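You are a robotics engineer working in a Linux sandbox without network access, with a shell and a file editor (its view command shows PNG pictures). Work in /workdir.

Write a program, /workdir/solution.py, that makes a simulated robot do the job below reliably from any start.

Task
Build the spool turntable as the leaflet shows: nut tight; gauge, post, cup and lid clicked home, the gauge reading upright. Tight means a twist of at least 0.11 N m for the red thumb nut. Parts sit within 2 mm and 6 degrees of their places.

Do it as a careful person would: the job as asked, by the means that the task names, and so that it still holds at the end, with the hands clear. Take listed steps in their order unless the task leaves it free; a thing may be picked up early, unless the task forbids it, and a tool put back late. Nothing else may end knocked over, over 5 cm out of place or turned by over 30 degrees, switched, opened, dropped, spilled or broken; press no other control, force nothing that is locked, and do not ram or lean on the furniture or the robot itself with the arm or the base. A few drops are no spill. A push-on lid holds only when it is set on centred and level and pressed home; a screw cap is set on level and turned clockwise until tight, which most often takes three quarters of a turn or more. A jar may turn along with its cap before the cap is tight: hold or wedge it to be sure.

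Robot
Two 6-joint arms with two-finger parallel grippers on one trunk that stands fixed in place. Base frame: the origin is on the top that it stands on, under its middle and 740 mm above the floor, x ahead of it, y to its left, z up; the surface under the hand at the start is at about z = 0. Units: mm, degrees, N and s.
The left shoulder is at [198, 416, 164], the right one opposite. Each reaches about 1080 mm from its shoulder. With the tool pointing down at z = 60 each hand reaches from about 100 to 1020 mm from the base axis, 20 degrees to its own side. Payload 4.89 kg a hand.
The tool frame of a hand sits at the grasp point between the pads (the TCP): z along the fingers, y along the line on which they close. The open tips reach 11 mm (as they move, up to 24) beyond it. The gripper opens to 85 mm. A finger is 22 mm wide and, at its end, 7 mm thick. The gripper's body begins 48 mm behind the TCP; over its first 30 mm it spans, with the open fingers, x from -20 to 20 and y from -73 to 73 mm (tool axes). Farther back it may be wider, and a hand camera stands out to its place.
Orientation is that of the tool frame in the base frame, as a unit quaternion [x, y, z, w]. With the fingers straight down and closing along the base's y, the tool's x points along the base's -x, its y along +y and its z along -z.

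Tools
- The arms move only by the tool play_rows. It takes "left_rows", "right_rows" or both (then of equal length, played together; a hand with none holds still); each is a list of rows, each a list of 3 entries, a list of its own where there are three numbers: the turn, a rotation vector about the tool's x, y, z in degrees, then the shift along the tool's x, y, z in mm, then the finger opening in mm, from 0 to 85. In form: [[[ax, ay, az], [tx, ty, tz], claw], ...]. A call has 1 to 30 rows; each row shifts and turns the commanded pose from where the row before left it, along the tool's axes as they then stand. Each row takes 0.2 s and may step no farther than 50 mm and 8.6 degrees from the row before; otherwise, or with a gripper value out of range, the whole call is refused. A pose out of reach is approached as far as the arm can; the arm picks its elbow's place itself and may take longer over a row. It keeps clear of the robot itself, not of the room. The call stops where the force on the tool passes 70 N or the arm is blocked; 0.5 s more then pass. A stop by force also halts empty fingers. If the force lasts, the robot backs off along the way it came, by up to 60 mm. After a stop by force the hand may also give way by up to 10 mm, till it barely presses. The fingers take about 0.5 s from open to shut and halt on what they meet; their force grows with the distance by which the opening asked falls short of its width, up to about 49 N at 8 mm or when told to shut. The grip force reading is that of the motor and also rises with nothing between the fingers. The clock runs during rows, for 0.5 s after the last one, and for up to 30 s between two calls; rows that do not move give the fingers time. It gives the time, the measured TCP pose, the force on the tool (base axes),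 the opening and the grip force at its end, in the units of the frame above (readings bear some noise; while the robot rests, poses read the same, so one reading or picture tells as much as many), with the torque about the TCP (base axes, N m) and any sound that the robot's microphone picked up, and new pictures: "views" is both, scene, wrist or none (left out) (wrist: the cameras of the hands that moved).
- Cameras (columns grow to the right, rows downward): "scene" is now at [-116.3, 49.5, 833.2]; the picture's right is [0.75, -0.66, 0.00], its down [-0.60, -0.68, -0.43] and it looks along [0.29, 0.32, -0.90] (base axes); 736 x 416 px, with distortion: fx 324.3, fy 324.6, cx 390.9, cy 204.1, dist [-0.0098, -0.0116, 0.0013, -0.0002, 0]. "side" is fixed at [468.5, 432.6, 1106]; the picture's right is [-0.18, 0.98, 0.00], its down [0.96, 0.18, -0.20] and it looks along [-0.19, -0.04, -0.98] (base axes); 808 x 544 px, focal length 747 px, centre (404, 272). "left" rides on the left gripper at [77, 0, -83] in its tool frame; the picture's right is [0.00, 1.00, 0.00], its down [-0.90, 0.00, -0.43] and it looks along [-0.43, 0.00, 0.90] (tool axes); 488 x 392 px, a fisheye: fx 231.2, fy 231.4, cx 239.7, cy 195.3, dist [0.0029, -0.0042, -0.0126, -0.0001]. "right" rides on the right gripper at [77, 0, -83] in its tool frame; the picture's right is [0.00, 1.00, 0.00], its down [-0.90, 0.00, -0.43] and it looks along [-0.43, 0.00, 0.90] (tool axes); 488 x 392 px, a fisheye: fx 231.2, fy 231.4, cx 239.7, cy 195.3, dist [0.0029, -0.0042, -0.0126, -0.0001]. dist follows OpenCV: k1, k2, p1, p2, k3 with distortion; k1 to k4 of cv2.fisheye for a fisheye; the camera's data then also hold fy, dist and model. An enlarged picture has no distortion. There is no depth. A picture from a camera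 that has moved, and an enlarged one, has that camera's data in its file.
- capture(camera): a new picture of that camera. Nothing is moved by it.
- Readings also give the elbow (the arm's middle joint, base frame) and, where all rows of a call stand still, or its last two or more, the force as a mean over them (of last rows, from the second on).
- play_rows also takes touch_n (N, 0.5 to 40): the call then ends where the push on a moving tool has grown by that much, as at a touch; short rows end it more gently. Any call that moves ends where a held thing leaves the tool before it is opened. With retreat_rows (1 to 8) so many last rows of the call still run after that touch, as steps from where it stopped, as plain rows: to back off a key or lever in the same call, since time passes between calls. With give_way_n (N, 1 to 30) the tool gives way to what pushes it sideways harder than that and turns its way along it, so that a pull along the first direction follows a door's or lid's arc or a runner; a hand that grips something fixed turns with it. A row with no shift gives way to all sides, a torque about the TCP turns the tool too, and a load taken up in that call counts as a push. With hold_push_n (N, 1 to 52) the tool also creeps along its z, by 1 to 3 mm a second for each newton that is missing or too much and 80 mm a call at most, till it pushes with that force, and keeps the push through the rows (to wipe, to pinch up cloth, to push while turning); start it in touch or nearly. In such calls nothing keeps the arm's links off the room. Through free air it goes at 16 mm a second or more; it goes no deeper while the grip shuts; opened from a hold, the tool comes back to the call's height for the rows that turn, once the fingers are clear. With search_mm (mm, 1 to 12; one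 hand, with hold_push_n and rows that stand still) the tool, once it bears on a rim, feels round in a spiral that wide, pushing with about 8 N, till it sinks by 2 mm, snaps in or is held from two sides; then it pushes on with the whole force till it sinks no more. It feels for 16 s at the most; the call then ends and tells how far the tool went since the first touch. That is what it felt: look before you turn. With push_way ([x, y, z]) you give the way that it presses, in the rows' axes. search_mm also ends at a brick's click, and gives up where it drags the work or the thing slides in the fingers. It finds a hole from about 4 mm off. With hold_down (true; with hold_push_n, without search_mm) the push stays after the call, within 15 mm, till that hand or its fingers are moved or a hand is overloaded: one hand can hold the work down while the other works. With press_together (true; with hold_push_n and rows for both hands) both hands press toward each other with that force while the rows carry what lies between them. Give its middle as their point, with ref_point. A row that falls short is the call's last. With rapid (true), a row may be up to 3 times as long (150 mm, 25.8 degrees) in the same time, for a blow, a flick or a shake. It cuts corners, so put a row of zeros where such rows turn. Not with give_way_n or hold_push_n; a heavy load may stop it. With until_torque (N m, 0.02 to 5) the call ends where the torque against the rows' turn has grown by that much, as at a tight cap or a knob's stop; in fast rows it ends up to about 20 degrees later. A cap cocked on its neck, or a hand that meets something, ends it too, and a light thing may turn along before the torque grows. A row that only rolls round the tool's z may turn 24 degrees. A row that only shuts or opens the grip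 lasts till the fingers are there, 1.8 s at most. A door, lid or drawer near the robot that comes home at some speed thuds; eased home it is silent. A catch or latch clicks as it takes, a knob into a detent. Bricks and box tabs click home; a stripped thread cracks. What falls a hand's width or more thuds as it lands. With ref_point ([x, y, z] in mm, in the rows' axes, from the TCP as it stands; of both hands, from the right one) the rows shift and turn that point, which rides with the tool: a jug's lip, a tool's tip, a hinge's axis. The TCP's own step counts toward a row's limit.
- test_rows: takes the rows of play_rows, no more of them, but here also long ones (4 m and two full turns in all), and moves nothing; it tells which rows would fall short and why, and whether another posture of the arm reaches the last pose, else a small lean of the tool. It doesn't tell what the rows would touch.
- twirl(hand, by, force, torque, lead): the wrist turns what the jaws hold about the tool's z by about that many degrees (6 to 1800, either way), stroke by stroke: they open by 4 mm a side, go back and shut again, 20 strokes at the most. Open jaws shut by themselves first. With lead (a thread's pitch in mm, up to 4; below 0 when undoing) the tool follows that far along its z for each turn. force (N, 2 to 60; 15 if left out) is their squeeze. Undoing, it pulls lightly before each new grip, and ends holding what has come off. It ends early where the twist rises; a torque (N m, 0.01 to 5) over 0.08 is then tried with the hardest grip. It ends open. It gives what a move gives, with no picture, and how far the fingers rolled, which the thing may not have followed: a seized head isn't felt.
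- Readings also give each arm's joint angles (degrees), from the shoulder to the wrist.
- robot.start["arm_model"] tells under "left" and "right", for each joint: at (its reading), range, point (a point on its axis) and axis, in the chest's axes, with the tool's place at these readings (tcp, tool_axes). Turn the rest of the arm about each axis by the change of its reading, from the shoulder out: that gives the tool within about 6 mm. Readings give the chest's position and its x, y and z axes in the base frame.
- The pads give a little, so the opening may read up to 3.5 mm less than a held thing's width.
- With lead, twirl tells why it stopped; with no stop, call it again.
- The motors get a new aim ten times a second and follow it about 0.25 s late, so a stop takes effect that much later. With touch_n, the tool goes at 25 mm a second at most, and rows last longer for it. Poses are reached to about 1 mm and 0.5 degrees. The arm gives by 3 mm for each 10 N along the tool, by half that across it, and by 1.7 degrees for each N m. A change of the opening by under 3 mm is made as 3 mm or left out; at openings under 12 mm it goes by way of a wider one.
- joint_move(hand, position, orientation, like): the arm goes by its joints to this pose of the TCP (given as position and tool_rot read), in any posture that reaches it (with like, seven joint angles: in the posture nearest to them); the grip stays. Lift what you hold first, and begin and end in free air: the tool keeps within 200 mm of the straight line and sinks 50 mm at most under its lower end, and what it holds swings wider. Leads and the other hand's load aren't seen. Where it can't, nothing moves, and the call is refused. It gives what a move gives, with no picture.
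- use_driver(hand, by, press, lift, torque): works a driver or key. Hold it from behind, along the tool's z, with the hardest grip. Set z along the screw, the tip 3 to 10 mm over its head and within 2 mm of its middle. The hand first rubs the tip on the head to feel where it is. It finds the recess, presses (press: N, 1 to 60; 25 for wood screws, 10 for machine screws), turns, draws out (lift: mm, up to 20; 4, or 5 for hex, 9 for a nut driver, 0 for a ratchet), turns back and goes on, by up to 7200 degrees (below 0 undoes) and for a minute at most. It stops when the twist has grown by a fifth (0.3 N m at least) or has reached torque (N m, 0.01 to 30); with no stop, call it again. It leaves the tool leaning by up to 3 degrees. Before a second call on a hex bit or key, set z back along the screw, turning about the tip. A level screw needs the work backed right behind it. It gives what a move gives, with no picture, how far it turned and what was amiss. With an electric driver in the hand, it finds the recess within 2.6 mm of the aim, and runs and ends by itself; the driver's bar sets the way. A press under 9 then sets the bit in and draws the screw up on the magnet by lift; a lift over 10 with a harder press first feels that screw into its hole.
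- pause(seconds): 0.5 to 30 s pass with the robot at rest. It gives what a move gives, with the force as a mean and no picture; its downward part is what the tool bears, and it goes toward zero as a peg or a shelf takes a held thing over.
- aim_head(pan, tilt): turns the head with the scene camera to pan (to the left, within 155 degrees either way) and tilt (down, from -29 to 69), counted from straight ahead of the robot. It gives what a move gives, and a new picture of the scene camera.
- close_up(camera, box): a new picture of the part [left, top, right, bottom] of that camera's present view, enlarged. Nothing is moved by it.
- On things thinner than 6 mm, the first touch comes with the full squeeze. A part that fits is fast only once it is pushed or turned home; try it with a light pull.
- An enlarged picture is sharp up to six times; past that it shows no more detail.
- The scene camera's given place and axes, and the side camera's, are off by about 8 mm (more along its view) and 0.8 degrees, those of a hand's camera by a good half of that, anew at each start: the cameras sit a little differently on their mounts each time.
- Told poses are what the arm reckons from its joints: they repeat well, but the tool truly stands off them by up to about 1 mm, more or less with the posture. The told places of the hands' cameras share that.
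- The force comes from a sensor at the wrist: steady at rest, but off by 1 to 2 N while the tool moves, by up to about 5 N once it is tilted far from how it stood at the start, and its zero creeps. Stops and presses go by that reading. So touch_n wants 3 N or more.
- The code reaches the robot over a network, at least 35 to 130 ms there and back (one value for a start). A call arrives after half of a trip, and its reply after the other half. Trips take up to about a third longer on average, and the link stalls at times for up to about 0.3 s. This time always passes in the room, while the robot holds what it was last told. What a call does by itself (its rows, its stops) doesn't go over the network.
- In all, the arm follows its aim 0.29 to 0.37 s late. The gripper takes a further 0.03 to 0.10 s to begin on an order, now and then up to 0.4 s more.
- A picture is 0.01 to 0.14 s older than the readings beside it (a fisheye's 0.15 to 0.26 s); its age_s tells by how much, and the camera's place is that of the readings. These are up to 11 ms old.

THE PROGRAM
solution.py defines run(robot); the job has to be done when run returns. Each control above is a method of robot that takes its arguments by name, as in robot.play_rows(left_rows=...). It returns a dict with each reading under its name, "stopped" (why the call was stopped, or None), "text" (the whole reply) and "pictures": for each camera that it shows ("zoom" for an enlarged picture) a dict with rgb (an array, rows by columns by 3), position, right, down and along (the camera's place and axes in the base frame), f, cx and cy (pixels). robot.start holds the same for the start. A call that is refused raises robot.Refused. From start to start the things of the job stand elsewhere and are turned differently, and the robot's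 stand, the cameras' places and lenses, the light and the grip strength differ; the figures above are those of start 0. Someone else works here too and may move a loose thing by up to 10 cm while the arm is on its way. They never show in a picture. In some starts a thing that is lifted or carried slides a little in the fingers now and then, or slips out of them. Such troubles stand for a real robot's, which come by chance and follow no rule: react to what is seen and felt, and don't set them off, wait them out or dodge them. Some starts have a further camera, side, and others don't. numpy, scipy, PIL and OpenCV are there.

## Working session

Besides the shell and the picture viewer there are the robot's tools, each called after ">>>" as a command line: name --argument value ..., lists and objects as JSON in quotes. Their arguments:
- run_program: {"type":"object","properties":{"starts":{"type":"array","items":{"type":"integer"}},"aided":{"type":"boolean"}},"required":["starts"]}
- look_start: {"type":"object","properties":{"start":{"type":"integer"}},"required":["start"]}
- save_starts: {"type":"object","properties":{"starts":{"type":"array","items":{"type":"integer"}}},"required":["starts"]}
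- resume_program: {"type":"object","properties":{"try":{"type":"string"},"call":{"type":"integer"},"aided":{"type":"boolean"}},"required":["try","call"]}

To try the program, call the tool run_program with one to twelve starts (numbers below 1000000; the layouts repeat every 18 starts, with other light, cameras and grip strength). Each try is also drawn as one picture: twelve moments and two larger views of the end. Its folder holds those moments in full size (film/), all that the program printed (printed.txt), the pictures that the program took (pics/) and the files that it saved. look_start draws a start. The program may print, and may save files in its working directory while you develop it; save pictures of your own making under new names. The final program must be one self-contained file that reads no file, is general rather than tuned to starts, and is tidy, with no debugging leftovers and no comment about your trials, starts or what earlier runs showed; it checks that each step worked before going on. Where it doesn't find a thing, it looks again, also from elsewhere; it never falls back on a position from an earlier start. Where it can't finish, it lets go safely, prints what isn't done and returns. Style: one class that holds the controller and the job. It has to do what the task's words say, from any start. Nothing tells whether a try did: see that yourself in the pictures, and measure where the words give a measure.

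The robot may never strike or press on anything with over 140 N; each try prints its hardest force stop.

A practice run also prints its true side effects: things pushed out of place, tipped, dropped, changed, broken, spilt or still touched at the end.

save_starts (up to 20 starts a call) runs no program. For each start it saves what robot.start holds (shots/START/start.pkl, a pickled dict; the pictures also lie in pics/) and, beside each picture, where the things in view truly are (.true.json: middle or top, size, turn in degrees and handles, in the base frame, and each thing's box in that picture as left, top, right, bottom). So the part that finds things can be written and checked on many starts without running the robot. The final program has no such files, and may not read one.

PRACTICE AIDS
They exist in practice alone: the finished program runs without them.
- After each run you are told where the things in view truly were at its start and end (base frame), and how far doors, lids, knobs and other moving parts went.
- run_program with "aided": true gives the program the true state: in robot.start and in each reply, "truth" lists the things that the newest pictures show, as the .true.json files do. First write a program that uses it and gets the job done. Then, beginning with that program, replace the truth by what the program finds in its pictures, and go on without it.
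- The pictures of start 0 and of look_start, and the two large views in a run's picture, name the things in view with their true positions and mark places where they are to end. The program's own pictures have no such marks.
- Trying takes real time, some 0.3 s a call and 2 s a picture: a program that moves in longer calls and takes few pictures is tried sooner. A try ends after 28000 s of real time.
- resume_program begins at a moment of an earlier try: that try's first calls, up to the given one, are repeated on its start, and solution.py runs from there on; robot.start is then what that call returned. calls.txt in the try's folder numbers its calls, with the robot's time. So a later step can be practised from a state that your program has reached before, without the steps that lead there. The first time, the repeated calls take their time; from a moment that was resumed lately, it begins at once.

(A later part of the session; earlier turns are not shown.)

```bash
cd /workdir/dev && cat p3_find.py
```

```text
    def known(self, kind):
        return next((item for item in self.things if item.kind == kind), None)

    def fit_on_table(self, view, subjects, shift, swing=0.0):
        """Matches things that stand upright, within a shift and a turn. A loose cage or
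        gauge may be turned any way."""
        first = subjects[0]
        if first.kind in ("cage", "gauge") and first.on is None:
            self.match([view], subjects, ON_TABLE, (shift, shift))
            trials = [thing(first.kind, first.pos, turn([0, 0, yaw]) @ first.rot)
                      for yaw in range(0, min(180, first.shape.repeat), 20)]
            first.rot = max(trials, key=lambda each: self.match(
                [view], [each], ON_TABLE_TURNING, (1.5, 1.5, 12))).rot
            if first.kind == "gauge" and figures_on_top(view, first) < 0:
                first.rot = turn([0, 0, 180]) @ first.rot
            shift, swing = 1.5, 2
        if swing and first.shape.repeat:
            return self.match([view], subjects, ON_TABLE_TURNING, (shift, shift, swing))
        return self.match([view], subjects, ON_TABLE, (shift, shift))

    def has_room(self, item):
        """Whether a thing could stand where it seems to, beside the known ones."""
        inner = min(item.shape.plate.half) if item.shape.reach > 60 else item.shape.reach
        points = np.vstack([ring(item.pos, share * inner, 1, 8)[0] for share in (0.1, 0.7)])
        return all(gaps(other, points).min() > 0 for other in self.things)

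    def spot(self, subjects, views, around, reach):
        """Moves a thing, with all it carries, to its best sighting round a point.
        Returns whether there is a good one."""
        first = subjects[0]
        guesses = [(suits, place, view) for view in views
                   for suits, place in likely_places(view, first.kind, around, reach)
                   if self.has_room(place)]
        best, least = None, 0.3
        for suits, place, view in sorted(guesses, key=lambda guess: -guess[0])[:10]:
            for half_turn in (0, 180) if first.kind == "base" else (0,):
                copies = [Record(**vars(item)) for item in subjects]
                move_together(copies, place.pos - first.pos,
                              turn([0, 0, half_turn]) @ place.rot @ first.rot.T)
                score = self.fit_on_table(view, copies, max(12, first.shape.reach / 9), 7)
                score *= self.colour_share(view, copies) * np.sqrt(suits)
                if score > least and self.has_room(copies[0]):
                    best, least = copies[0], score
        self.note('spot', first.kind, least, best.pos if best else None)
        if best:
            move_together(subjects, best.pos - first.pos, best.rot @ first.rot.T)
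        return best is not None

    def overlook(self, hand, places):
        """Pictures from above the places, each given as x, y and the tool's yaw."""
        self.bring_in(hand)
        views = []
        for x, y, yaw in places:
            self.travel(hand, np.array([x, y, 285.0]), stance(yaw), 85, lowest=285)
            views.append(self.look(hand))
        return views

    def take_stock(self, views, kinds):
        """Adds the things of these kinds that the views show; returns the kinds not found."""
        missing = []
        for kind in kinds:
            item = thing(kind, np.zeros(3))
            around, reach = ((520, 450), 100) if kind == "leaflet" else ((300, 440), 480)
            if self.spot([item], views, around, reach):
                self.things.append(item)
                if kind == "leaflet":
                    self.walls[0] = item.pos[0] + 130
            else:
                missing.append(kind)
        return missing

    def search(self, hand, kinds, views=()):
        """Finds things of these kinds in the views, or else from further lookouts."""
        missing = self.take_stock(views, kinds) if views else kinds
        for each in sorted(SIDES, key=lambda name: name != hand):
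            for places in (LOOKOUTS[each][3:], LOOKOUTS[each][:3]):
                if missing:
                    missing = self.take_stock(self.overlook(each, places), missing)
        if missing:
            raise LookupError("not found: " + ", ".join(missing))

    def find_again(self, hand, item):
        """Finds a thing that is no longer where it was, with all that it carries."""
        subjects = self.group(item)
        self.things = [other for other in self.things if all(other is not each for each in subjects)]
        try:
            for each in sorted(SIDES, key=lambda name: name != hand):
                for place in sorted(LOOKOUTS[each], key=lambda at: hypot(*(item.pos[:2] - at[:2]))):
                    if self.spot(subjects, self.overlook(each, [place]), item.pos, 240):
                        return
            raise LookupError(f"the {item.kind} is not to be seen")
        finally:
            self.things += subjects

    def survey(self):
        """Calibrates both cameras and finds the whole kit."""
        views = []
        for hand, kind in (("right", "gauge"), ("left", "cage")):
            views += self.overlook(hand, LOOKOUTS[hand][:3])
            del self.things[len(FIXTURES):]
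            self.take_stock(views, ["leaflet"])
            self.search(hand, [kind], views)
            for tries_left in (2, 1, 0):
                self.bring_in(hand)
                if self.calibrate(hand, self.known(kind)):
                    break
                if not tries_left:
                    raise RuntimeError(f"the {hand} camera could not be calibrated")
                self.find_again(hand, self.known(kind))
            for view in views[-3:]:
                view.pos = view.pos - self.table[hand] * UP
                mount_view(view, self.mount[hand])
        del self.things[len(FIXTURES):]
        self.search("left", KIT, views)
        tray = self.known("tray")
        for seat in TRAY_SEATS:
            ball = thing("ball", tray.pos + tray.rot @ (*seat, tray.shape.plate.top))
            ball.on = tray
            self.things.append(ball)

    def vantage(self, hand, point, swing, pitch, distance):
        """The nearest pose to a wished one that looks along the tool at a point."""
        facing = degrees(atan2(point[1] - 420 * SIDES[hand], point[0] - 60))
        points = hand_points(85)
        changes = product((0, 15, -15, 30, -30, 50, -50, 80, -80, 120, -120), (0, -10, 10, -20, -30), (0, 25, 60))
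        for more_swing, more_pitch, further in sorted(changes, key=lambda c: np.abs(c) @ (1, 2.5, 0.6)):
            rot = stance(facing + swing + more_swing, pitch + more_pitch)
            pos = point - (distance + further) * rot[:, 2]
            swept = points @ rot.T + pos
            sight_line = np.linspace(pos + rot @ CAMERA_AT, np.array([*point[:2], TALLEST + 35]), 12)
            if (wrist_roll(hand, pos, rot) is not None and swept[:, 2].min() > TALLEST
                    and self.room(swept).min() > 25 and self.room(sight_line).min() > 15):
                return pos, rot
        raise LookupError(f"the {hand} hand cannot get a view")

    def calibrate(self, hand, mark):
        """Finds how the camera sits on the hand, and the table's height, from several
        views of one part. Returns whether all the views agree."""
        views, start, guess = [], mark.pos.copy(), np.zeros(10)
        spread = np.array([5, 5, 5, 0.5, 0.5, 0.5, 50, 50, 1.0, 200])

        def misses(view, guess):
            mount_view(view, guess[:6])
            local, pixels, normals = view.seen
            points = local @ turn([0, 0, guess[9]]).T + start + guess[6:9]
            across = ((pixels - project(view, points)) * normals).sum(1)
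            return across * np.linalg.norm(start - view.eye) / view.focal[0]

        for wish in CALIBRATION_VIEWS:
            pos, rot = self.vantage(hand, start + mark.shape.top * UP, *wish)
            self.travel(hand, pos, rot, 85, lowest=TALLEST + 25)
            view = self.look(hand, mark.pos + mark.shape.top / 2 * UP, mark.shape.reach + 18)
            if not views:
                self.fit_on_table(view, [mark], 16)
                guess[9] = heading(mark.rot)
            self.match([view], [mark], IN_SPACE, (10, 10, 14))
            score = self.match([view], [mark], IN_SPACE_TURNING, (1.5, 1.5, 4, 3))
            self.note('calibrate', score, mark.pos, heading(mark.rot))
            if score < 0.5:
                break
            view.seen = ((view.seen[0] - mark.pos) @ mark.rot, *view.seen[1:])
            views.append(view)
            for scale in (5, 1, 0.3, 0.15):
                now, *nudged = (np.concatenate([misses(view, guess + nudge) for view in views])
                                for nudge in np.vstack([np.zeros(10), np.eye(10) / 100]))
                slopes = np.vstack([100 * (now - np.array(nudged)).T, np.diag(0.3 / spread)])
                guess += robust_step(slopes, np.r_[now, -0.3 * guess / spread], scale, np.zeros(10))
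            self.mount[hand] = guess[:6].copy()
            mark.pos, mark.rot = start + guess[6:9], turn([0, 0, guess[9]])
        mark.pos[2] = 0.0
        errors = [np.median(np.abs(misses(view, guess))) for view in views]
        self.note('mount', guess, np.array(errors))
        if len(views) < len(CALIBRATION_VIEWS) or max(errors) > 0.4:
            self.mount[hand] = np.zeros(6)
            return False
        self.table[hand] = guess[8]
        self.aim[hand] = (self.aim[hand][0] - guess[8] * UP, self.aim[hand][1])
        return True

    # ----------------------------------------------------------------------- finding a lost part

    def surface(self, points):
        """For each point: the height of the flat top under it, and the number of the thing
        that this belongs to (-1 for the table)."""
        heights, owners = np.zeros(points.shape[:-1]), np.full(points.shape[:-1], -1)
        for number, item in enumerate(self.things):
            if item.kind in ("base", "tray", *DISCS):
                local, form = ((points - item.pos) @ item.rot)[..., :2], item.shape
                if form.plate:
                    tops = [((np.abs(local) < form.plate.half).all(-1), form.plate.top)]
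                else:
                    solid = np.all([np.linalg.norm(local - d.at, axis=-1) >= d.bore for d in form.drums], 0)
                    tops = [(solid & (np.linalg.norm(local, axis=-1) < d.radius), d.top) for d in form.drums]
                for inside, top in tops:
                    higher = inside & (heights < item.pos[2] + top)
                    heights[higher], owners[higher] = item.pos[2] + top, number
        return heights, owners

    def strangers(self, view, form, around, reach, cell=2.0):
        """The middles of the patches round a point that no known thing explains and that
        might be a part of this shape, the likeliest first."""
        steps = np.arange(-reach, reach, cell)
        ground = np.dstack([*np.meshgrid(around[0] + steps, around[1] + steps), np.zeros((len(steps),) * 2)])
        heights, owners = self.surface(ground)
        ground[..., 2] = heights + 0.2
        pixels = project(view, ground)
        seen = self.in_sight(view, ground.reshape(-1, 3), []).reshape(heights.shape)
        suits = sample(colour_mask(view, form.colour), pixels) * seen
        light = sample(view.soft.max(2) ** 2, pixels)
        for number in np.unique(owners[seen & (owners >= 0)]):
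            cells = seen & (owners == number)
            if suits[cells].mean() > 0.6:
                suits[cells] = light[cells] > 1.5 * np.median(light[cells])
        if form.colour == "grey":
            cells = seen & (owners < 0)
            suits[cells] = 1 - sample(colour_mask(view, "mat"), pixels)[cells]
        outer = hypot(form.reach, form.top / 2) + 5
        offsets = np.arange(-(outer + 10) // cell, (outer + 10) // cell + 1) * cell
        radii = np.hypot(*np.meshgrid(offsets, offsets))
        inside, rim = (cv2.filter2D(suits, -1, mask / mask.sum(), borderType=cv2.BORDER_CONSTANT)
                       for mask in (radii < 0.85 * form.reach, (radii > outer) & (radii < outer + 10)))
        scores, found = inside * (1 - 1.5 * rim), []
        while len(found) < 12 and scores.max() > 0.2:
            row, column = np.unravel_index(scores.argmax(), scores.shape)
            toward_eye = view.eye - ground[row, column]
            found.append(ground[row, column] + toward_eye / toward_eye[2] * min(form.reach, form.top / 2))
            cv2.circle(scores, (int(column), int(row)), int(outer / cell), 0, -1)
        return found

    def likeness(self, views, part, score):
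        """An edge score, marked down if the part lacks its colour or cuts into its floor."""
        points = skin(part.shape) @ part.rot.T + part.pos
        sunk = (self.surface(points)[0] - points[:, 2]).clip(0).mean()
        points += 0.3 * (middle_of(part) - points)
        shares = [sample(colour_mask(view, part.shape.colour), project(view, points)[None]).mean()
                  for view in views]
        return score * min(1, 2.5 * np.mean(shares)) - 0.05 * sunk

    def make_out(self, hand, part, guess):
        """Looks at a place from two sides. If the part is there, finds how it lies."""
        views, size = [], hypot(part.shape.reach, part.shape.top / 2)
        for swing in (-45, 45):
            self.travel(hand, *self.vantage(hand, guess, swing, 0, 75), 85, TALLEST + 45)
            views.append(self.look(hand, guess, size + 18))
        if part.kind == "ball":
            for middle in self.strangers(views[-1], part.shape, guess, 30, 0.5)[:1] or [guess]:
                part.pos, part.rot = middle * [1, 1, 0] + self.surface(middle[None])[0] * UP, np.eye(3)
            score = self.match(views, [part], IN_SPACE, (4, 4, 4))
            self.note('made out', part.kind, score, part.pos, [gleams(view, part) for view in views])
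            return score > 0.2 and any(gleams(view, part) for view in views)
        results = []
        for spin in ways_to_fall(part.kind):
            part.rot = turn(spin)
            part.pos = guess - part.shape.top / 2 * part.rot[:, 2]
            self.match(views, [part], IN_SPACE, (14, 14, 14))
            score = self.match(views, [part], tipping(part), (3, 3, 3, 18, 18))
            results.append((self.likeness(views, part, score), part.pos, part.rot))
        score, part.pos, part.rot = max(results, key=lambda each: each[0] + 0.04 * (tilt_of(each[2]) < 6))
        if part.kind in REVERSIBLE and part.rot[2, 2] < 0:
            part.pos, part.rot = part.pos + part.shape.top * part.rot[:, 2], part.rot @ turn([180, 0, 0])
        self.note('made out', part.kind, score, part.pos, part.rot[:, 2], [(round(r[0], 2), round(tilt_of(r[2]))) for r in sorted(results, key=lambda r: -r[0])[:6]])
        if tilt_of(part.rot) < 6:
            part.rot = np.eye(3)
            self.fit_on_table(views[-1], [part], 2)
        return score > 0.33

    def hunt(self, hand, part, guesses=()):
        """Finds a part wherever and however it lies: at the guessed middles, round its last
        known place, or else anywhere on the table."""
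        last, tried = (part.pos, part.rot), []
        around = part.pos * [1, 1, 0] + 20 * UP
        outlooks = [(each, place) for each in sorted(SIDES, key=lambda name: name != hand) for place
                    in [-40, 50] + sorted(LOOKOUTS[each], key=lambda at: hypot(*(around[:2] - at[:2])))]
        self.things = [item for item in self.things if item is not part]
        try:
            for hand, place in outlooks:
                with suppress(LookupError):
                    if place in LOOKOUTS[hand]:
                        view, reach = self.overlook(hand, [place])[0], 280
                        around = np.array([*place[:2], 20.0])
                    else:
                        self.bring_in(hand)
                        self.travel(hand, *self.vantage(hand, last[0] * [1, 1, 0], place, -10, 150), 85, TALLEST + 45)
                        view, reach, around = self.look(hand), 190, last[0]
                    found = self.strangers(view, part.shape, around, reach)
                    self.note('strangers', hand, place, np.array(found))
                    for guess in [*guesses, *found]:
                        if (guess[1] > -120 and guess[0] < self.walls[0] and self.room(guess[None])[0] > -4
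                                and all(np.linalg.norm(guess - other) > 10 for other in tried)):
                            with suppress(LookupError):
                                if self.make_out(hand, part, guess):
                                    floor = self.surface(skin(part.shape) + part.pos)[0].max()
                                    if not tilt_of(part.rot) and abs(part.pos[2] - floor) < 4:
                                        part.pos[2] = floor
                                    return
                                tried.append(guess)
            part.pos, part.rot = last
            raise LookupError(f"the {part.kind} is not to be seen")
        finally:
            self.things.append(part)

    def note(self, *words):
        pass
```

```bash
cd /workdir/dev && cat p4_job.py
```

```text
    # ----------------------------------------------------------------------- planning

    def effort(self, hand, pos, rot, opening, rise, ignore=()):
        """How awkward it is to come straight down to a pose: infinite if it is out of
        reach or the hand would touch something, else more the less room there is."""
        rolls = [wrist_roll(hand, pos + height * UP, rot) for height in (0, rise)]
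        if None in rolls:
            return np.inf
        points = hand_points(opening) @ rot.T + pos
        exact, raised = self.room(np.array([points, points + 9 * UP]), ignore).min(1)
        if exact < 0.4:
            return np.inf
        return (20 / min(raised, 10) + abs(rolls[0]) / 90 + abs(pitch_of(rot)) / 15
                + 2 * (not well_in_reach(hand, pos, rot)))

    def mounted(self, kind):
        return next((item for item in self.group(self.known("base")) if item.kind == kind), None)

    def loose(self, kind):
        """The part of this kind that is to be mounted next."""
        base = self.known("base")
        parts = [item for item in self.things if item.kind == kind and item.on is not base]
        return min(parts, key=lambda item: np.linalg.norm(item.pos - base.pos))

    def goal(self, step):
        """Where the foot of a step's part is to end."""
        support = self.mounted(step.support)
        return np.array([*(support.pos + support.rot @ (*step.site, 0))[:2], step.seat])

    def seat_pose(self, step, grip, yaw, pitch):
        """The tool's pose when a part, held in this grip, is on its seat at this yaw.
        The pitch is free for a ball alone."""
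        if step.kind != "ball":
            rot = self.known("base").rot @ turn([0, 0, yaw]) @ grip.rot.T
            return self.goal(step) - rot @ grip.pos, rot
        rot = stance(yaw, pitch)
        pos = self.goal(step) + BALL_RADIUS * UP - rot @ (grip.pos + BALL_RADIUS * grip.rot[:, 2])
        lowest = (hand_points(2 * BALL_RADIUS) @ rot[2]).min() + pos[2]
        return pos + max(0, step.entry + 1.5 - lowest) * UP, rot

    def seating(self, step, grip):
        """The effort of seating a part held in this grip, and the best yaw and pitch for it."""
        form, options = grip.part.shape, []
        for facing in product(range(0, 360, form.repeat or 15), PITCHES if step.kind == "ball" else [0]):
            pos, rot = self.seat_pose(step, grip, *facing)
            lookout = pos + turn([0, 0, heading(rot)]) @ (form.reach + 30, 0, step.hover - step.seat)
            effort = self.effort(step.hand, pos, rot, form.grip[0] + RELEASE,
                                 step.hover - step.seat, [grip.part])
            options.append((effort + 1.5 * (not well_in_reach(step.hand, lookout, rot)), facing))
        return min(options)

    def plan(self, step, part):
        """The yaw and pitch at which a part is most easily both picked up and seated."""
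        best, least = None, np.inf
        for pitch in (0,) if step.kind == "nut" else PITCHES:
            seatings = {}
            for yaw in range(0, 360, 15):
                pos, rot = grip_pose(part, yaw, pitch)
                effort = self.effort(step.hand, pos, rot, part.shape.grip[0] + APPROACH, TALLEST, [part])
                if effort < least:
                    key = yaw % (part.shape.repeat or 15)
                    if key not in seatings:
                        seatings[key] = self.seating(step, grip_on(step.hand, part, pos, rot))[0]
                    if effort + seatings[key] < least:
                        best, least = (yaw, pitch), effort + seatings[key]
        self.note('plan', step.kind, best, float(least))
        return best

    def workplace(self, steps):
        """The smallest shift of the base, over free table, that brings the steps in reach."""
        base = self.known("base")
        subjects = self.group(base)
        rim = np.vstack([line((*first, 6), (*second, 6), 8)[0] for first, second in
                         zip(BASE_CORNERS, np.roll(BASE_CORNERS, 1, 0))]) @ base.rot.T + base.pos
        others = [item for item in self.things if all(item is not each for each in subjects)]
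        shifts = [np.array([x, y, 0.0]) for x, y in product(range(-160, 161, 8), repeat=2)]

        def gap(shift):
            return min(gaps(item, rim + shift - [0, 0, 4]).min() for item in others)

        for wanted, shift in sorted(product((20, 3), shifts),
                                    key=lambda each: np.linalg.norm(each[1]) - 1.5 * each[0]):
            if (gap(shift) > wanted
                    and all(in_reach(step, base.pos + shift, base.rot, 16) for step in steps)
                    and all(gap(share * shift) > min(3, gap(0 * shift) - 1)
                            for share in np.linspace(0, 1, 8))):
                return shift
        raise LookupError("there is no free place for the base within reach")

    # ----------------------------------------------------------------------- checking

    def close_look(self, hand, item, margin):
        """An enlarged picture that takes in a part and a margin round it."""
        return self.look(hand, middle_of(item), hypot(item.shape.reach, item.shape.top / 2) + margin)

    def sight(self, hand, part, shift):
        """Matches a standing part in a close picture; returns whether it is there."""
        before = part.pos, part.rot
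        score = self.fit_on_table(self.close_look(hand, part, shift + 4), [part], shift)
        self.note('sight', part.kind, score, part.pos - before[0], heading(part.rot))
        if score < 0.45:
            part.pos, part.rot = before
        return score >= 0.45

    def sight_base(self, view, shift=4, swing=2, support="base"):
        """Matches the base with all that is on it, or one support that it carries.
        Returns whether that is where it was thought to be, give or take a little."""
        subjects = self.group(self.mounted(support))
        before = subjects[0].pos, subjects[0].rot
        score = self.fit_on_table(view, subjects, shift, swing)
        self.note('base' if view.dist is not None else 'support', score, (subjects[0].pos - before[0]) @ view.rot, subjects[0].pos, heading(subjects[0].rot))
        if score < 0.3:
            move_together(subjects, before[0] - subjects[0].pos, before[1] @ subjects[0].rot.T)
        return score >= 0.3

    def locate_base(self, hand):
        """Goes to where the whole base is in plain view and finds just where it stands."""
        for _ in range(3):
            base = self.known("base")
            self.bring_in(hand)
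            self.travel(hand, *self.vantage(hand, base.pos + 40 * UP, 0, -15, 110), 85, TALLEST + 45)
            if self.sight_base(self.look(hand), 10, 5):
                return
            self.find_again(hand, base)
        raise LookupError("the base cannot be made out")

    def check_grip(self):
        """Looks at the part in the hand and takes account of any slide in the fingers
        since the first such look."""
        grip = self.held
        part = grip.part
        pos, rot = self.pose(grip.hand)
        part.pos, part.rot = pos + rot @ grip.pos, rot @ grip.rot
        view = self.close_look(grip.hand, part, 8)
        ways = np.zeros((4, 6))
        ways[:3, :3], ways[3, 3:] = view.rot.T, view.rot[:, 1]
        score = self.match([view], [part], ways[:3] if part.kind == "ball" else ways,
                           (4, 1, 6) if part.kind == "ball" else (4, 1, 6, 6))
        seen = grip_on(grip.hand, part, view.pos, view.rot)
        if grip.bias is None:
            grip.bias = seen.pos - grip.pos, seen.rot @ grip.rot.T
        pos, rot = seen.pos - grip.bias[0], grip.bias[1].T @ seen.rot
        self.note('in hand', score, grip.bias[0], pos - grip.pos, turn_between(grip.rot.T, rot.T), self.state[grip.hand + '_width'])
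        if score < 0.3:
            raise RuntimeError(f"the {part.kind} has shifted too far in the fingers")
        if np.linalg.norm(pos - grip.pos) > 1.3 or np.linalg.norm(turn_between(grip.rot, rot)) > 1.5:
            self.note('SLID')
            grip.pos, grip.rot = pos, rot

    # ----------------------------------------------------------------------- handling

    def come_down(self, hand, pos, rot, height, point):
        """Lowers the tool to a pose, or until it touches something, which it then says.
        From `height` on, a point of the tool keeps exactly over its place."""
        target = pos + rot @ point
        stopped = self.play(hand, [(pos + height * UP, rot)], pace=4, rest=3, touch_n=6)
        here, axes = self.pose(hand)
        miss = (target - here - axes @ point) * [1, 1, 0]
        if not stopped and np.linalg.norm(miss) > 0.4:
            pos = pos + miss
            stopped = self.play(hand, [(pos + height * UP, rot)], rest=3)
        here, axes = self.pose(hand)
        self.note('over', (here + axes @ point - target) @ rot, (pos + rot @ point - target) @ rot)
        return stopped or self.play(hand, [(pos, rot)], pace=3, rest=2, touch_n=5)

    def press(self, hand, force, **options):
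        """Pushes straight down with a force until the tool sinks no more."""
        for _ in range(4):
            before = self.pose(hand)[0][2]
            self.play(hand, [], rest=8, hold_push_n=force, push_way=(-self.aim[hand][1][2]).tolist(), **options)
            self.aim[hand] = self.pose(hand)
            self.note('pressed', force, options, before - self.aim[hand][0][2], np.array(self.state[hand + "_ft_force"]), self.clicked)
            if options or self.clicked or before - self.aim[hand][0][2] < 1:
                return

    def rise(self, hand, height):
        pos, rot = self.aim[hand]
        self.glide(hand, [(pos + height * UP, rot)], 12)

    def grasp(self, hand, part, pos, rot):
        """Comes down on a part from just above it and closes the fingers."""
        width = part.shape.grip[0]
        self.glide(hand, [(np.array([*pos[:2], self.aim[hand][0][2] - 6]), rot)])
        if self.play(hand, [(pos, rot)], pace=4, rest=2, touch_n=6):
            raise RuntimeError(f"the fingers met something on their way to the {part.kind}")
        self.set_fingers(hand, FELT_PINCH if part.kind == "felt" else 0)
        self.play(hand, [], rest=2)
        self.note('grip', part.kind, self.state[hand + "_width"], self.state[hand + "_gripper_force"], np.array(self.state[hand + "_ft_force"]), self.pose(hand)[0] - pos)
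        if not 0.55 * width < self.state[hand + "_width"] < width + 3:
            raise RuntimeError(f"the fingers did not close on the {part.kind}")

    def shift_base(self, steps):
        """Slides the base, by its stud or platter, to where the steps are in reach."""
        base, shift = self.known("base"), self.workplace(steps)

        def handle():
            return self.mounted("platter") or thing("stud", base.pos + base.rot @ (*STUD, 0))

        opening, options = handle().shape.grip[0] + 20, []
        for hand, yaw, pitch in product(SIDES, range(0, 360, 15), (20, *PITCHES)):
            pos, rot = grip_pose(handle(), yaw, pitch)
            if well_in_reach(hand, pos + shift, rot):
                effort = self.effort(hand, pos, rot, opening, 50, [handle()])
                options.append((effort + 3 * (hand != steps[0].hand), hand, (yaw, pitch)))
        effort, hand, facing = min(options, default=(np.inf, None, None))
        self.note('shift', shift, hand, facing, float(effort))
        if effort == np.inf:
            raise LookupError("the base is out of reach")
        self.locate_base(hand)
        pos, rot = grip_pose(handle(), *facing)
        self.travel(hand, pos + 45 * UP, rot, opening, TALLEST + 25)
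        if not self.sight_base(self.look(hand)):
            raise RuntimeError("the base was moved")
        pos, rot = grip_pose(handle(), *facing)
        self.grasp(hand, handle(), pos, rot)
        stopped = self.play(hand, [(pos + shift, rot)], pace=5, rest=2, touch_n=25)
        move_together(self.group(base), (self.pose(hand)[0] - pos) * [1, 1, 0], np.eye(3))
        self.note('shifted', stopped, np.array(self.state[hand + "_ft_force"]))
        self.set_fingers(hand, opening)
        self.rise(hand, 45)

    def pick(self, step, part):
        """Grips a part and measures how it lies in the hand."""
        hand, (width, low) = step.hand, part.shape.grip
        for _ in range(4):
            facing = self.plan(step, part)
            if facing is None:
                raise LookupError(f"no way to grip the {part.kind}")
            pos, rot = grip_pose(part, *facing)
            self.travel(hand, pos + (part.shape.top - low + 16) * UP, rot, width + APPROACH, TALLEST + 25)
            expected = heading(part.rot)
            if not self.sight(hand, part, 7):
                self.find_again(hand, part.on or part)
            elif abs(wrap(heading(part.rot) - expected, part.shape.repeat or 1)) < 10:
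                break
        else:
            raise RuntimeError(f"the {part.kind} was not where it seemed to be")
        self.grasp(hand, part, *grip_pose(part, *facing))
        self.sight(hand, part, 2.5)
        part.on, self.held = None, grip_on(hand, part, *self.pose(hand))
        self.note('held', self.held.pos)
        self.check_grip()

    def take_aim(self, step):
        """Carries the part to just short of its site, measures where that is and goes on
        to hover over it. Returns the tool's pose with the part on its seat."""
        hand, grip = step.hand, self.held
        effort, facing = self.seating(step, grip)
        if effort == np.inf:
            raise LookupError(f"no way to seat the {step.kind}")
        pos, rot = self.seat_pose(step, grip, *facing)
        lift, reach = (step.hover - step.seat) * UP, grip.part.shape.reach
        points = self.carried_points(hand) @ rot.T
        stops = [pos + lift + turn([0, 0, heading(rot)]) @ (distance, 0, rise)
                 for distance in (reach + 30, reach + 15, 15, 0) for rise in (0, 15, 30)]
        self.travel(hand, next((stop for stop in stops if well_in_reach(hand, stop, rot) and self.room(
            points + stop, [grip.part]).min() > CLEARANCE), pos + lift), rot)
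        self.check_grip()
        if not self.sight_base(self.look(hand)):
            raise RuntimeError("the base was moved")
        wide = step.support in ("race", "cage", "platter")
        view = self.look(hand, self.goal(step) + (step.entry - step.seat) * UP, 60 if wide else 32)
        self.sight_base(view, 3, 4 if step.support == "cage" else 0, step.support)
        pos, rot = self.seat_pose(step, grip, *facing)
        self.travel(hand, pos + lift, rot)
        self.check_grip()
        return self.seat_pose(step, grip, *facing)

    def insert(self, step):
        """Carries the held part to its site and pushes it down on its seat."""
        hand, point, depth = step.hand, self.held.pos, step.entry - step.seat
        pos, rot = self.take_aim(step)
        point = self.held.pos

        def to_go():
            here, axes = self.pose(hand)
            return (here + axes @ point - pos - rot @ point)[2]

        self.clicked = False
        stopped = self.come_down(hand, pos - 0.5 * UP, rot, depth + 3.5, point)
        self.note('lowered', stopped, to_go(), np.array(self.state[hand + "_ft_force"]))
        for options in ({}, {"search_mm": 3}):
            if to_go() > depth - 3:
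                self.press(hand, 8, **options)
        if to_go() > depth - 3:
            raise RuntimeError(f"the {step.kind} did not go in")
        for force in (12, 25) if step.kind not in ("ball", "nut") else ():
            if to_go() > 1.2 or (step.clicks and not self.clicked):
                self.press(hand, force)
        self.note('inserted', to_go(), self.clicked)
        return to_go()

    def screw_down(self, hand):
        """Starts the nut on its thread, makes sure that it has caught, and turns it tight."""
        start = self.pose(hand)[0][2]
        for _ in range(3):
            pos, rot = self.aim[hand]
            self.play(hand, [(pos, rot @ turn([0, 0, 100]))], hold_push_n=6, until_torque=NUT_TORQUE)
            pos, rot = self.aim[hand] = self.pose(hand)
            self.play(hand, [(pos + 4 * UP, rot)], pace=1, rest=2)
            caught = self.pose(hand)[0][2] - pos[2] < 1.5
            self.note('caught', caught, self.pose(hand)[0] - pos, np.array(self.state[hand + "_ft_force"]))
            self.play(hand, [(pos, rot)], pace=1, rest=2)
            if caught:
                break
        else:
            raise RuntimeError("the nut did not catch its thread")
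        for _ in range(5):
            self.call("twirl", hand=hand, by=1080, force=30, torque=NUT_TORQUE, lead=THREAD_PITCH)
            self.aim[hand] = self.pose(hand)
            self.note('twirl', start - self.pose(hand)[0][2], self.state["stopped"])
            if "rose to the torque" in (self.state["stopped"] or ""):
                return
        raise RuntimeError("the nut did not come tight")

    def push_home(self, step, part):
        """Presses on a part's top with the fingertips until it clicks or sinks no more."""
        hand, rot = step.hand, self.aim[step.hand][1]
        opening = max(0, 2 * max(part.shape.drums, key=lambda d: d.top).radius - 12)
        self.set_fingers(hand, opening)
        point = np.array([11 * np.clip(pitch_of(rot) / 5, -1, 1), 0, tip_length(opening)])
        pos = part.pos + part.shape.top * UP - rot @ point
        self.glide(hand, [(np.array([*pos[:2], self.aim[hand][0][2]]), rot)], 12)
        self.play(hand, [(pos, rot)], pace=3, rest=2, touch_n=5)
        for force in (36, 52):
            if not self.clicked:
                self.press(hand, force)
        self.note('pushed', self.pose(hand)[0] - pos, self.clicked)
        self.rise(hand, 20)

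    def place(self, step):
        """Seats the held part, lets go and makes sure that it is home."""
        hand, part, base = step.hand, self.held.part, self.known("base")
        short = self.insert(step)
        pos, rot = self.pose(hand)
        site = pos + rot @ self.held.pos
        part.pos, part.rot, part.on, self.held = self.goal(step), base.rot, base, None
        if step.kind == "nut":
            self.screw_down(hand)
            part.pos[2] = NUT_HOME
        self.set_fingers(hand, part.shape.grip[0] + RELEASE)
        self.rise(hand, part.shape.top - part.shape.grip[1] + 16)
        if step.kind not in ("ball", "nut") and (not self.clicked if step.clicks else short > 1.2):
            self.push_home(step, part)
        self.sight_base(self.look(hand))
        view = self.close_look(hand, part, 8)
        before = part.pos
        score = self.match([view], [part], IN_SPACE, (3, 3, 6))
        self.note('placed', score, (part.pos - before) @ view.rot, (site - before) @ view.rot)
        part.pos = before

    def build(self, first=0):
        for number, step in enumerate(STEPS[first:], first):
            self.snap(number)
            if not number or step.hand != STEPS[number - 1].hand:
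                self.locate_base(step.hand)
            base = self.known("base")
            ahead = list(takewhile(lambda each: each.hand == step.hand, STEPS[number:]))
            if not all(in_reach(each, base.pos, base.rot) for each in ahead):
                self.shift_base(STEPS[number:])
                self.locate_base(step.hand)
            self.pick(step, self.loose(step.kind))
            self.place(step)
        self.park("right")
```

```bash
cd /workdir/dev && sed -n 255,275p p1_geometry.py && echo ------- && cat build.sh t_rec.py t_run.py resume.py off.py ed.py lg.py vw.py sv.py && ls ../ ../runs 2>/dev/null | head -80
```

```text
    roll = degrees(atan2(np.cross(link, rot[:, 0]) @ along, -link @ rot[:, 0]))
    margins = [
        168 - abs(roll),
        off_line(camera, foot, hub) - 105,
        min(off_line(camera, hub, shoulder), off_line(camera, shoulder, upper_end)) - 114,
        off_line(camera, elbow, hub + span) - 112,
        min(off_line(body, hub, shoulder), off_line(body, shoulder, upper_end)) - 146,
        off_line(MAST, shoulder, upper_end) - 228,
        hypot(*(upper_end - MAST)[:2]) - 185,
        off_line(camera, other, other + 200 * UP) - 108,
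        min(off_line(body + k * rot[:, 1], other, other + 200 * UP) - least
            for k, least in ((-50, 128), (0, 133), (50, 128))),
    ]
    return roll if min(margins) > 0 else None


def well_in_reach(hand, pos, rot, spare=8.0):
    """Whether the arm can take this pose and those a little to each side of it."""
    return all(wrist_roll(hand, pos + spare * np.array(way), rot) is not None
               for way in ((1, 0, 0), (-1, 0, 0), (0, 1, 0), (0, -1, 0)))

-------
#!/bin/bash
# usage: build.sh [tail files]
cd /workdir/dev; cat p[0-9]_*.py > /workdir/dev/sol.py; cat sol.py "$@" > /workdir/solution.py; python3 -m py_compile /workdir/solution.py


import pickle, copy, time
np.set_printoptions(precision=2, suppress=True, linewidth=200)
VIEWS = []
_look = TurntableBuilder.look
def look(self, hand, at=None, radius=0.0):
    v = _look(self, hand, at, radius)
    VIEWS.append(dict(hand=hand, pos=v.pos.copy(), rot=v.rot, opening=v.opening, focal=v.focal, dist=v.dist, centre=v.centre,
                      png=cv2.imencode('.png', v.rgb)[1], mount=self.mount[hand].copy(), table=self.table[hand], at=None if at is None else np.array(at), tag=getattr(self, 'tag', ''), t=self.state['time_s'],
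                      things=[(t.kind, t.pos.copy(), t.rot.copy(), t.on.kind if t.on else None, bool(self.held and self.held.part is t)) for t in self.things]))
    return v
TurntableBuilder.look = look
def dump():
    pickle.dump(VIEWS, open('views.pkl', 'wb'))
    open('log.txt', 'w').write('\n'.join(LOG))
LOG = []
COUNT = [0]
class Spy:
    def __init__(self, robot): self.r = robot; self.start = robot.start; self.Refused = robot.Refused
    def __getattr__(self, name):
        def f(**k):
            COUNT[0] += 1
            r = getattr(self.r, name)(**k)
            h = 'left' if 'left_rows' in k or k.get('hand') == 'left' or k.get('camera') == 'left' else 'right'
            o = {a: (b if not a.endswith('rows') else f'{len(b)} rows, claw {b[-1][2]:.1f}') for a, b in k.items()}
            if name == 'test_rows': LOG.append(f"#{COUNT[0]} test {o} {r['text'][:200]}")
            elif h + '_position' in r and name not in ('capture', 'close_up'):
                LOG.append(f"#{COUNT[0]} {r['time_s']} {name} {o} -> {r[h + '_position']} F{r[h + '_ft_force']} T{r[h + '_wrist_torque']} w{r[h + '_width']} g{r[h + '_gripper_force']} q{r[h + '_joint angles']} stop={r['stopped']} "
                           + ' | '.join(l for l in r['text'].split('\n') if not l.startswith(('left_', 'right_', 'time_s', 'chest', 'head pan')))[:600]
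                           + (' TRUTH ' + ' '.join(f"{t['name']}{t['centre']}y{t['yaw']}t{t['tilt']}" for t in r['truth']) if r.get('truth') else ''))
            else: LOG.append(f"#{COUNT[0]} {name}")
            return r
        return f
_init = TurntableBuilder.__init__
TurntableBuilder.__init__ = lambda self, robot: _init(self, Spy(robot))
def note(self, *words):
    text = ' '.join([f"#{COUNT[0]} {self.state['time_s']:.0f}s"] + [str(np.round(w, 2) if isinstance(w, (float, np.ndarray)) else w) for w in words])
    LOG.append('   NOTE ' + text)
TurntableBuilder.note = note

SNAPS = {}
def snap(self, number):
    d = {k: v for k, v in vars(self).items() if k not in ('robot', 'state')}
    d['lens'] = {h: {k: (v if k != 'rgb' else np.zeros(v.shape[:2] + (0,))) for k, v in l.items()} for h, l in self.lens.items()}
    for t in self.things: t.shape = None
    SNAPS[number] = (COUNT[0], pickle.dumps(d))
    for t in self.things: t.shape = SHAPES[t.kind]
    self.note('STEP', number, STEPS[number].kind if number < len(STEPS) else '')
TurntableBuilder.snap = snap
RESUME = None
def run(robot):
    try:
        if RESUME:
            import base64
            b = TurntableBuilder.__new__(TurntableBuilder)
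            vars(b).update(pickle.loads(base64.b64decode(RESUME[2]))); b.robot, b.state = Spy(robot), robot.start
            COUNT[0] = RESUME[1]; b.__dict__.setdefault("walls", np.array([610., 1020.])); b.clicked = False
            for t in b.things: t.shape = SHAPES[t.kind]
            b.build(RESUME[0])
        else:
            b = TurntableBuilder(robot)
            b.survey()
            b.build()
    except Exception as e:
        import traceback; LOG.append(traceback.format_exc()); print('FAILED', repr(e)[:200])
        try:
            hand = min(SIDES, key=lambda h: np.linalg.norm(b.aim[h][0][:2] - (280, 430)))
            b.note('after trouble', hand); b.held = None; b.look(hand); b.call('pause', seconds=3); b.look(hand)
            pos, rot = b.aim[hand]; b.play(hand, [(pos + 120 * UP, rot)], 20, rest=3); b.look(hand)
        except Exception: pass
    finally:
        dump(); pickle.dump(SNAPS, open('snaps.pkl', 'wb'))
# usage: resume.py RUN STEP  -> builds solution.py that resumes at that step; prints the call number
import sys,pickle,base64,subprocess
c,blob=pickle.load(open(f'/workdir/runs/{sys.argv[1]}/snaps.pkl','rb'))[int(sys.argv[2])]
open('/tmp/t_res.py','w').write(f"\nRESUME = ({int(sys.argv[2])}, {c}, {base64.b64encode(blob)!r})\n")
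subprocess.run(['/workdir/dev/build.sh','t_rec.py','t_run.py',*sys.argv[3:],'/tmp/t_res.py']); print('call',c)
import sys,pickle,time,glob,re; sys.path.insert(0,'/workdir/dev')
from sol import *
import sol
from mont import mont
np.set_printoptions(precision=2,suppress=True,linewidth=220)
def builder():
    st=pickle.load(open('/workdir/shots/0/start.pkl','rb'))
    return TurntableBuilder(Record(start=st))
def view(d,mount=None):
    v=Record(hand=d['hand'],pos=d['pos'].copy(),rot=d['rot'],opening=d['opening'],focal=d['focal'],dist=d['dist'],centre=d['centre'],field=None,colours=None,d=d)
    v.rgb=cv2.imdecode(d['png'],1); v.soft=np.sqrt(cv2.GaussianBlur(v.rgb.astype(np.float32),(0,0),0.8)+4)
    mount_view(v,d['mount'] if mount is None else mount); return v
def load(run): return pickle.load(open(glob.glob(f'/workdir/runs/{run}')[0]+'/views.pkl','rb'))
def world(d):
    T=[thing(k,p,r) for k,p,r,on,h in d['things']]
    for t,(k,p,r,on,h) in zip(T,d['things']):
        t.on=next((u for u in T if u.kind==on),None); t.isheld=h
    return T
def draw(b,v,subjects,scale=1,col=(255,0,255),im=None,gain=True):
    if im is None:
        im=v.rgb.astype('f4'); im=np.clip(im*(230/np.percentile(im,99.5) if gain else 1),0,255).astype('u1')
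        im=cv2.resize(im,None,fx=scale,fy=scale,interpolation=cv2.INTER_CUBIC)
    for s in subjects:
        P,px,n,_=b.outline(v,[s],ON_TABLE)
        for u in (px+.5)*scale-.5: cv2.circle(im,(int(round(u[0])),int(round(u[1]))),0 if scale<1.5 else 1,col,-1)
    return im
def truth(run,when='start'):
    pass
def snap(run,step):
    c,blob=pickle.load(open(glob.glob(f'/workdir/runs/{run}')[0]+'/snaps.pkl','rb'))[step]
    b=builder(); vars(b).update(pickle.loads(blob))
    for t in b.things: t.shape=SHAPES[t.kind]
    return b
def sub(f,*pairs):
    s=open('/workdir/dev/'+f).read()
    for a,b in pairs:
        assert s.count(a)==1,(f,a,s.count(a))
        s=s.replace(a,b)
    open('/workdir/dev/'+f,'w').write(s)
def between(f,a,b,new):
    s=open('/workdir/dev/'+f).read(); i=s.index(a); j=s.index(b,i) if b else len(s)
    open('/workdir/dev/'+f,'w').write(s[:i]+new+s[j:])
# usage: lg.py RUN [from_step [to_step]] [-a]  : notes (and all calls with -a)
import sys,re,glob
a=[x for x in sys.argv[1:] if not x.startswith('-')]; allc='-a' in sys.argv
lo=int(a[1]) if len(a)>1 else -1; hi=int(a[2]) if len(a)>2 else (lo if len(a)>1 else 99); cur=-1
for l in open(glob.glob(f'/workdir/runs/{a[0]}*')[0]+'/log.txt'):
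    m=re.search(r'STEP (\d+)',l)
    if m: cur=int(m.group(1))
    if not lo<=cur<=hi: continue
    if l.startswith('   NOTE'):
        if ' spot ' in l and '-s' not in sys.argv and cur<0: continue
        print(re.sub(r'\(.*?as far along as the tool got','touch',re.sub(r' +',' ',l[8:].rstrip())))
    elif not l.startswith('#'): print(l.rstrip()[:200])
    elif allc and ' test ' not in l and ('capture' not in l and 'close_up' not in l):
        l=re.sub(r' q\[.*?\]','',l) if '-q' not in sys.argv else l
        l=re.sub(r'(left|right) joints allow.*?\]','',l); l=l.replace('the force on the tool changed by as much as was asked; the commanded pose now lies on the row\'s line, as far along as the tool got','touch')
        print(re.sub(r"[{}']|_rows|play| rows|stop=None",'',l.rstrip())[:420])
# usage: vw.py RUN i,j,k [cols] [size] [-r]: montage of recorded views with the model as it stood *after* (next view's world)
from off import *
D=load(sys.argv[1]+'*'); idx=eval('['+sys.argv[2]+']'); b=builder(); ims=[]
a=[x for x in sys.argv[3:] if not x.startswith('-')]
for i in idx:
    v=view(D[i]); b.things=world(D[min(i+1,len(D)-1) if '-n' in sys.argv else i])
    ims.append(draw(b,v,[] if '-r' in sys.argv else [t for t in b.things if t.kind!='leaflet'],1))
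print(len(D),[(i,D[i]['t']) for i in idx])
mont(ims,int(a[0]) if a else 3,size=int(a[1]) if len(a)>1 else 400,labels=idx,rot=False)
# usage: sv.py RUN t0 t1 [cols size]: zoom views between two times (with the next view's model)
from off import *
D=load(sys.argv[1]+'*'); T=eval(sys.argv[2]); b=builder(); ims=[]; lab=[]
a=[x for x in sys.argv[3:] if not x.startswith('-')]
for i,d in enumerate(D):
    if any(t0<=d['t']<=t1 for t0,t1 in T) and (d['dist'] is None or '-f' in sys.argv):
        v=view(d); b.things=world(D[min(i+1,len(D)-1)] if i+1<len(D) and D[i+1]['t']==d['t'] else d)
        ims.append(draw(b,v,[] if '-r' in sys.argv else [t for t in b.things if t.kind not in('leaflet','column','mast')],1)); lab.append(f"{i} t{d['t']:.0f}")
mont(ims,int(a[0]) if a else 4,size=int(a[1]) if len(a)>1 else 360,labels=lab,rot=False); print(lab)
../:
__pycache__
dev
dev_bak1
pics
runs
shots
solution.py
start0

../runs:
002_start0
003_start0
004_start0
005_start0
006_start0
007_start0
009_start13
010_start0
010_start31
011_start0
012_start0
013_start0
014_start1
015_start0
016_start10
016_start11
016_start16
016_start17
016_start3
016_start4
017_start3
018_start3
019_start3
020_start11
020_start4
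020_start7
020_start9
021_start11
021_start7
021_start9
022_start11
023_start11
024_start11
025_start11
026_start108
026_start109
026_start110
026_start111
026_start112
026_start113
026_start114
026_start115
026_start116
026_start117
026_start118
026_start119
027_start119
```

```bash
cd /workdir/dev && grep -n "def unsteadiness" -A 14 p1_geometry.py; python3 lg.py 026_start117 0 4 | cut -c1-170 | head -90
```

```text
314:def unsteadiness(part, rot):
315-    """How poorly a part ends up if let go in this orientation: under 1 if it is sure to
316-    stand, 1.5 if it lies on its side, more if it may end upside down."""
317-    tilt = tilt_of(rot)
318-    tilt = min(tilt, 180 - tilt) if part.kind in REVERSIBLE else tilt
319-    steady = degrees(atan2(part.shape.reach, part.shape.top / 2))
320-    return min(tilt / (0.75 * steady), 1.5 + abs(tilt - 90) / (90 - steady))
321-
322-
323-def move_together(things, shift, spin):
324-    """Turns the things about the first one's origin, then shifts them."""
325-    pivot = things[0].pos.copy()
326-    for each in things:
327-        each.pos = pivot + spin @ (each.pos - pivot) + shift
328-        each.rot = spin @ each.rot
#81 150s STEP 0 pod
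#85 169s base 0.47 [4.11 0.04 1.1 ] [272.12 414.97 0. ] -93.62
#85 169s plan pod (75, -10) 5.87
#90 180s sight pod 0.68 [1.06 2.21 0. ] -0.0
#94 187s grip pod 25.6 43.4 [-0.5 0.2 0.4] [0.1 1.02 0.42]
#95 187s sight pod 0.62 [-0.12 0.3 0. ] -0.0
#95 187s held [-4.85 -0.18 44.7 ]
#96 187s in hand 0.62 [ 0.58 -0.04 -1.07] [0. 0. 0.] [-0. -0. -0.] 25.6
#100 195s in hand 0.6 [ 0.58 -0.04 -1.07] [ 0.03 0.02 -0.07] [ 0. 0.03 -0. ] 25.6
#101 195s base 0.52 [-1. 0.51 -0.18] [273.02 415.67 0. ] -93.65
#102 195s support 0.46 [-0.47 -0.29 -0.08] [273.54 415.48 0. ] -93.65
#105 199s in hand 0.6 [ 0.58 -0.04 -1.07] [-0.09 0.04 0.33] [-0. -0.14 0. ] 25.6
#106 201s over [ 2.55 0.36 -15.09] [0. 0. 0.]
#107 203s lowered None 0.21 [-0.1 0.2 -0.4]
#107 203s inserted 0.21 False
#110 207s base 0.53 [0.34 0.47 0.06] [273.11 415.87 0. ] -93.83
#111 207s placed 0.53 [ 0.39 -0.08 -0.61] [ 0.16 -0. -0.19]
#111 207s STEP 1 pod
#111 207s plan pod (90, 0) 4.11
#115 215s sight pod 0.68 [1.23 0.23 0. ] -0.0
#119 222s grip pod 25.2 44.2 [ 0.3 0.1 -0.1] [-0.21 0.56 0.56]
#120 222s sight pod 0.6 [-0.24 0.22 0. ] -0.0
#120 222s held [ 0.27 -0.16 43.46]
#121 222s in hand 0.52 [ 0.05 -0.03 0.19] [0. 0. 0.] [-0. -0. 0.] 25.2
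#125 231s in hand 0.53 [ 0.05 -0.03 0.19] [ 0.04 0.02 -0.11] [-0. 0.02 -0. ] 25.2
#126 231s base 0.55 [ 1.11 -1.95 -0.01] [273.55 413.67 0. ] -93.82
#127 231s support 0.46 [-0.33 0.64 0. ] [273.38 414.37 0. ] -93.82
#130 235s in hand 0.56 [ 0.05 -0.03 0.19] [ 0.2 0.03 -0.28] [-0. -0.06 -0. ] 25.2
#131 236s over [ -0.01 0.11 -15.7 ] [0. 0. 0.]
#132 239s lowered None -0.1 [ 0. -0.4 1.9]
#132 239s inserted -0.1 False
#135 242s base 0.52 [ 0.2 -0.05 0. ] [273.26 414.21 0. ] -93.66
#136 242s placed 0.63 [-0.36 0.08 -0.72] [-0.79 0.06 0.09]
#136 242s STEP 2 gauge
#151 278s base 0.41 [0.96 0.67 0.08] [272.11 413.98 0. ] -95.04
#151 278s plan gauge (60, 10) -575.41
#156 288s sight gauge 0.01 [5.75 2.81 0. ] -66.26
#161 299s spot gauge 0.64 [117.63 -41.1 0. ]
#161 299s plan gauge (30, -10) -3.73
#166 311s sight gauge 0.64 [2.69 0.42 0. ] -58.03
#170 318s grip gauge 42.0 43.6 [0. 0.1 0.4] [-0.48 -0.09 0.24]
#171 318s sight gauge 0.59 [-0.17 0.05 0. ] -57.96
#171 318s held [-4.23 0.05 32.67]
#172 318s in hand 0.59 [-0.05 0.03 -0.32] [0. 0. 0.] [ 0. 0. -0.] 42.0
#176 329s in hand 0.58 [-0.05 0.03 -0.32] [ 0.01 -0.02 -0.04] [ 0. 0.04 -0. ] 42.0
#177 329s base 0.39 [0.09 0.29 0.02] [272.05 414.28 0. ] -95.05
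#178 329s support 0.49 [-0.27 0.67 -0.05] [272.4 414.91 0. ] -95.05
#182 334s in hand 0.61 [-0.05 0.03 -0.32] [ 0.07 -0.02 -0.08] [ 0. -0.06 -0. ] 42.0
#183 336s over [ 2.28 0.12 -11.07] [0. 0. 0.]
#184 338s lowered stopped in row 6 touch 1.2 [-0.4 -0.2 0.7]
#185 340s pressed 12 {} 0.2 [-2.1 -3.7 11.1] False
#186 342s pressed 25 {} 0.1 [-4. -7.8 25.2] False
#186 342s inserted 0.91 False
#193 355s pressed 36 {} 1.2 [-0.1 -1.2 1.6] True
#193 355s pushed [ 0.36 2.16 -0.58] True
#195 357s base 0.47 [ 0.13 -1.3 0.03] [272.11 413.64 0. ] -94.92
#196 357s placed 0.54 [-0.03 0.55 -0.43] [-0.16 1.4 -0.95]
#196 357s STEP 3 race
#208 385s base 0.58 [-0.15 1.36 -0.04] [272.3 414.99 0. ] -93.67
#208 385s plan race (105, -20) 6.75
#212 394s sight race 0.78 [-1.97 1.48 0. ] -0.0
#216 401s grip race 29.6 43.6 [-1.3 -0.2 0.7] [ 0.15 -0.76 0.63]
#217 401s sight race 0.72 [ 0.03 -0.19 0. ] -0.0
#217 401s held [-7.16 0.04 30.56]
#218 401s in hand 0.78 [-0.33 0.07 1.02] [0. 0. 0.] [-0. 0. -0.] 29.6
#222 411s in hand 0.73 [-0.33 0.07 1.02] [ 0.08 -0.06 -0.1 ] [-0. -0.62 0. ] 29.6
#223 411s base 0.54 [-0.5 -0.87 -0.18] [273.28 414.69 0. ] -93.51
#224 411s support 0.49 [-0.32 0.12 -0.12] [273.46 415. 0. ] -93.51
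#227 415s in hand 0.71 [-0.33 0.07 1.02] [ 0.16 -0.04 -0.46] [ 0. 0.73 -0. ] 29.6
#229 419s over [ 14.57 -0.54 -39.82] [-0.02 0.43 -0.01]
#230 420s lowered stopped in row 5 touch 36.5 [-1.7 0.3 -0.7]
#231 422s pressed 8 {} 9.4 [-4.3 3.7 1.2] False
#232 425s pressed 8 {} 6.8 [-4.3 3. 1.2] False
#233 427s pressed 8 {} 7.0 [-4.9 2.7 1.6] False
#234 430s pressed 8 {} 6.7 [-3.8 3.4 1.5] False
#235 432s pressed 12 {} 6.6 [-7. 2.3 10.9] False
#236 434s pressed 12 {} 0.1 [-6.9 0.2 14.2] False
#236 434s inserted -0.08 False
#240 440s base 0.52 [0.44 0.72 0.17] [272.63 415.23 0. ] -93.81
#241 440s placed 0.62 [-0.53 0.06 0.83] [-0.39 -0.08 -0.06]
#241 440s STEP 4 cage
#241 440s plan cage (105, -10) 5.67
#246 450s sight cage 0.87 [0.59 1.67 0. ] 4.59
#250 456s grip cage 40.0 43.3 [-0.6 -0.1 -0.1] [-0.17 0.25 0.38]
#251 456s sight cage 0.85 [-0.03 -0.17 0. ] 4.68
#251 456s held [-2.97 -0.1 31.82]
#252 456s in hand 0.86 [-0.08 0.07 0.17] [0. 0. 0.] [-0. 0. 0.] 40.0
#257 473s in hand 0.79 [-0.08 0.07 0.17] [-0.07 -0.02 0.04] [-0. 0.3 0. ] 40.0
#258 473s base 0.53 [-0.25 -1.2 -0.05] [273.01 414.06 0. ] -93.58
#259 473s support 0.74 [-0.85 0.25 -0.14] [275.4 439.36 12. ] -93.58
```

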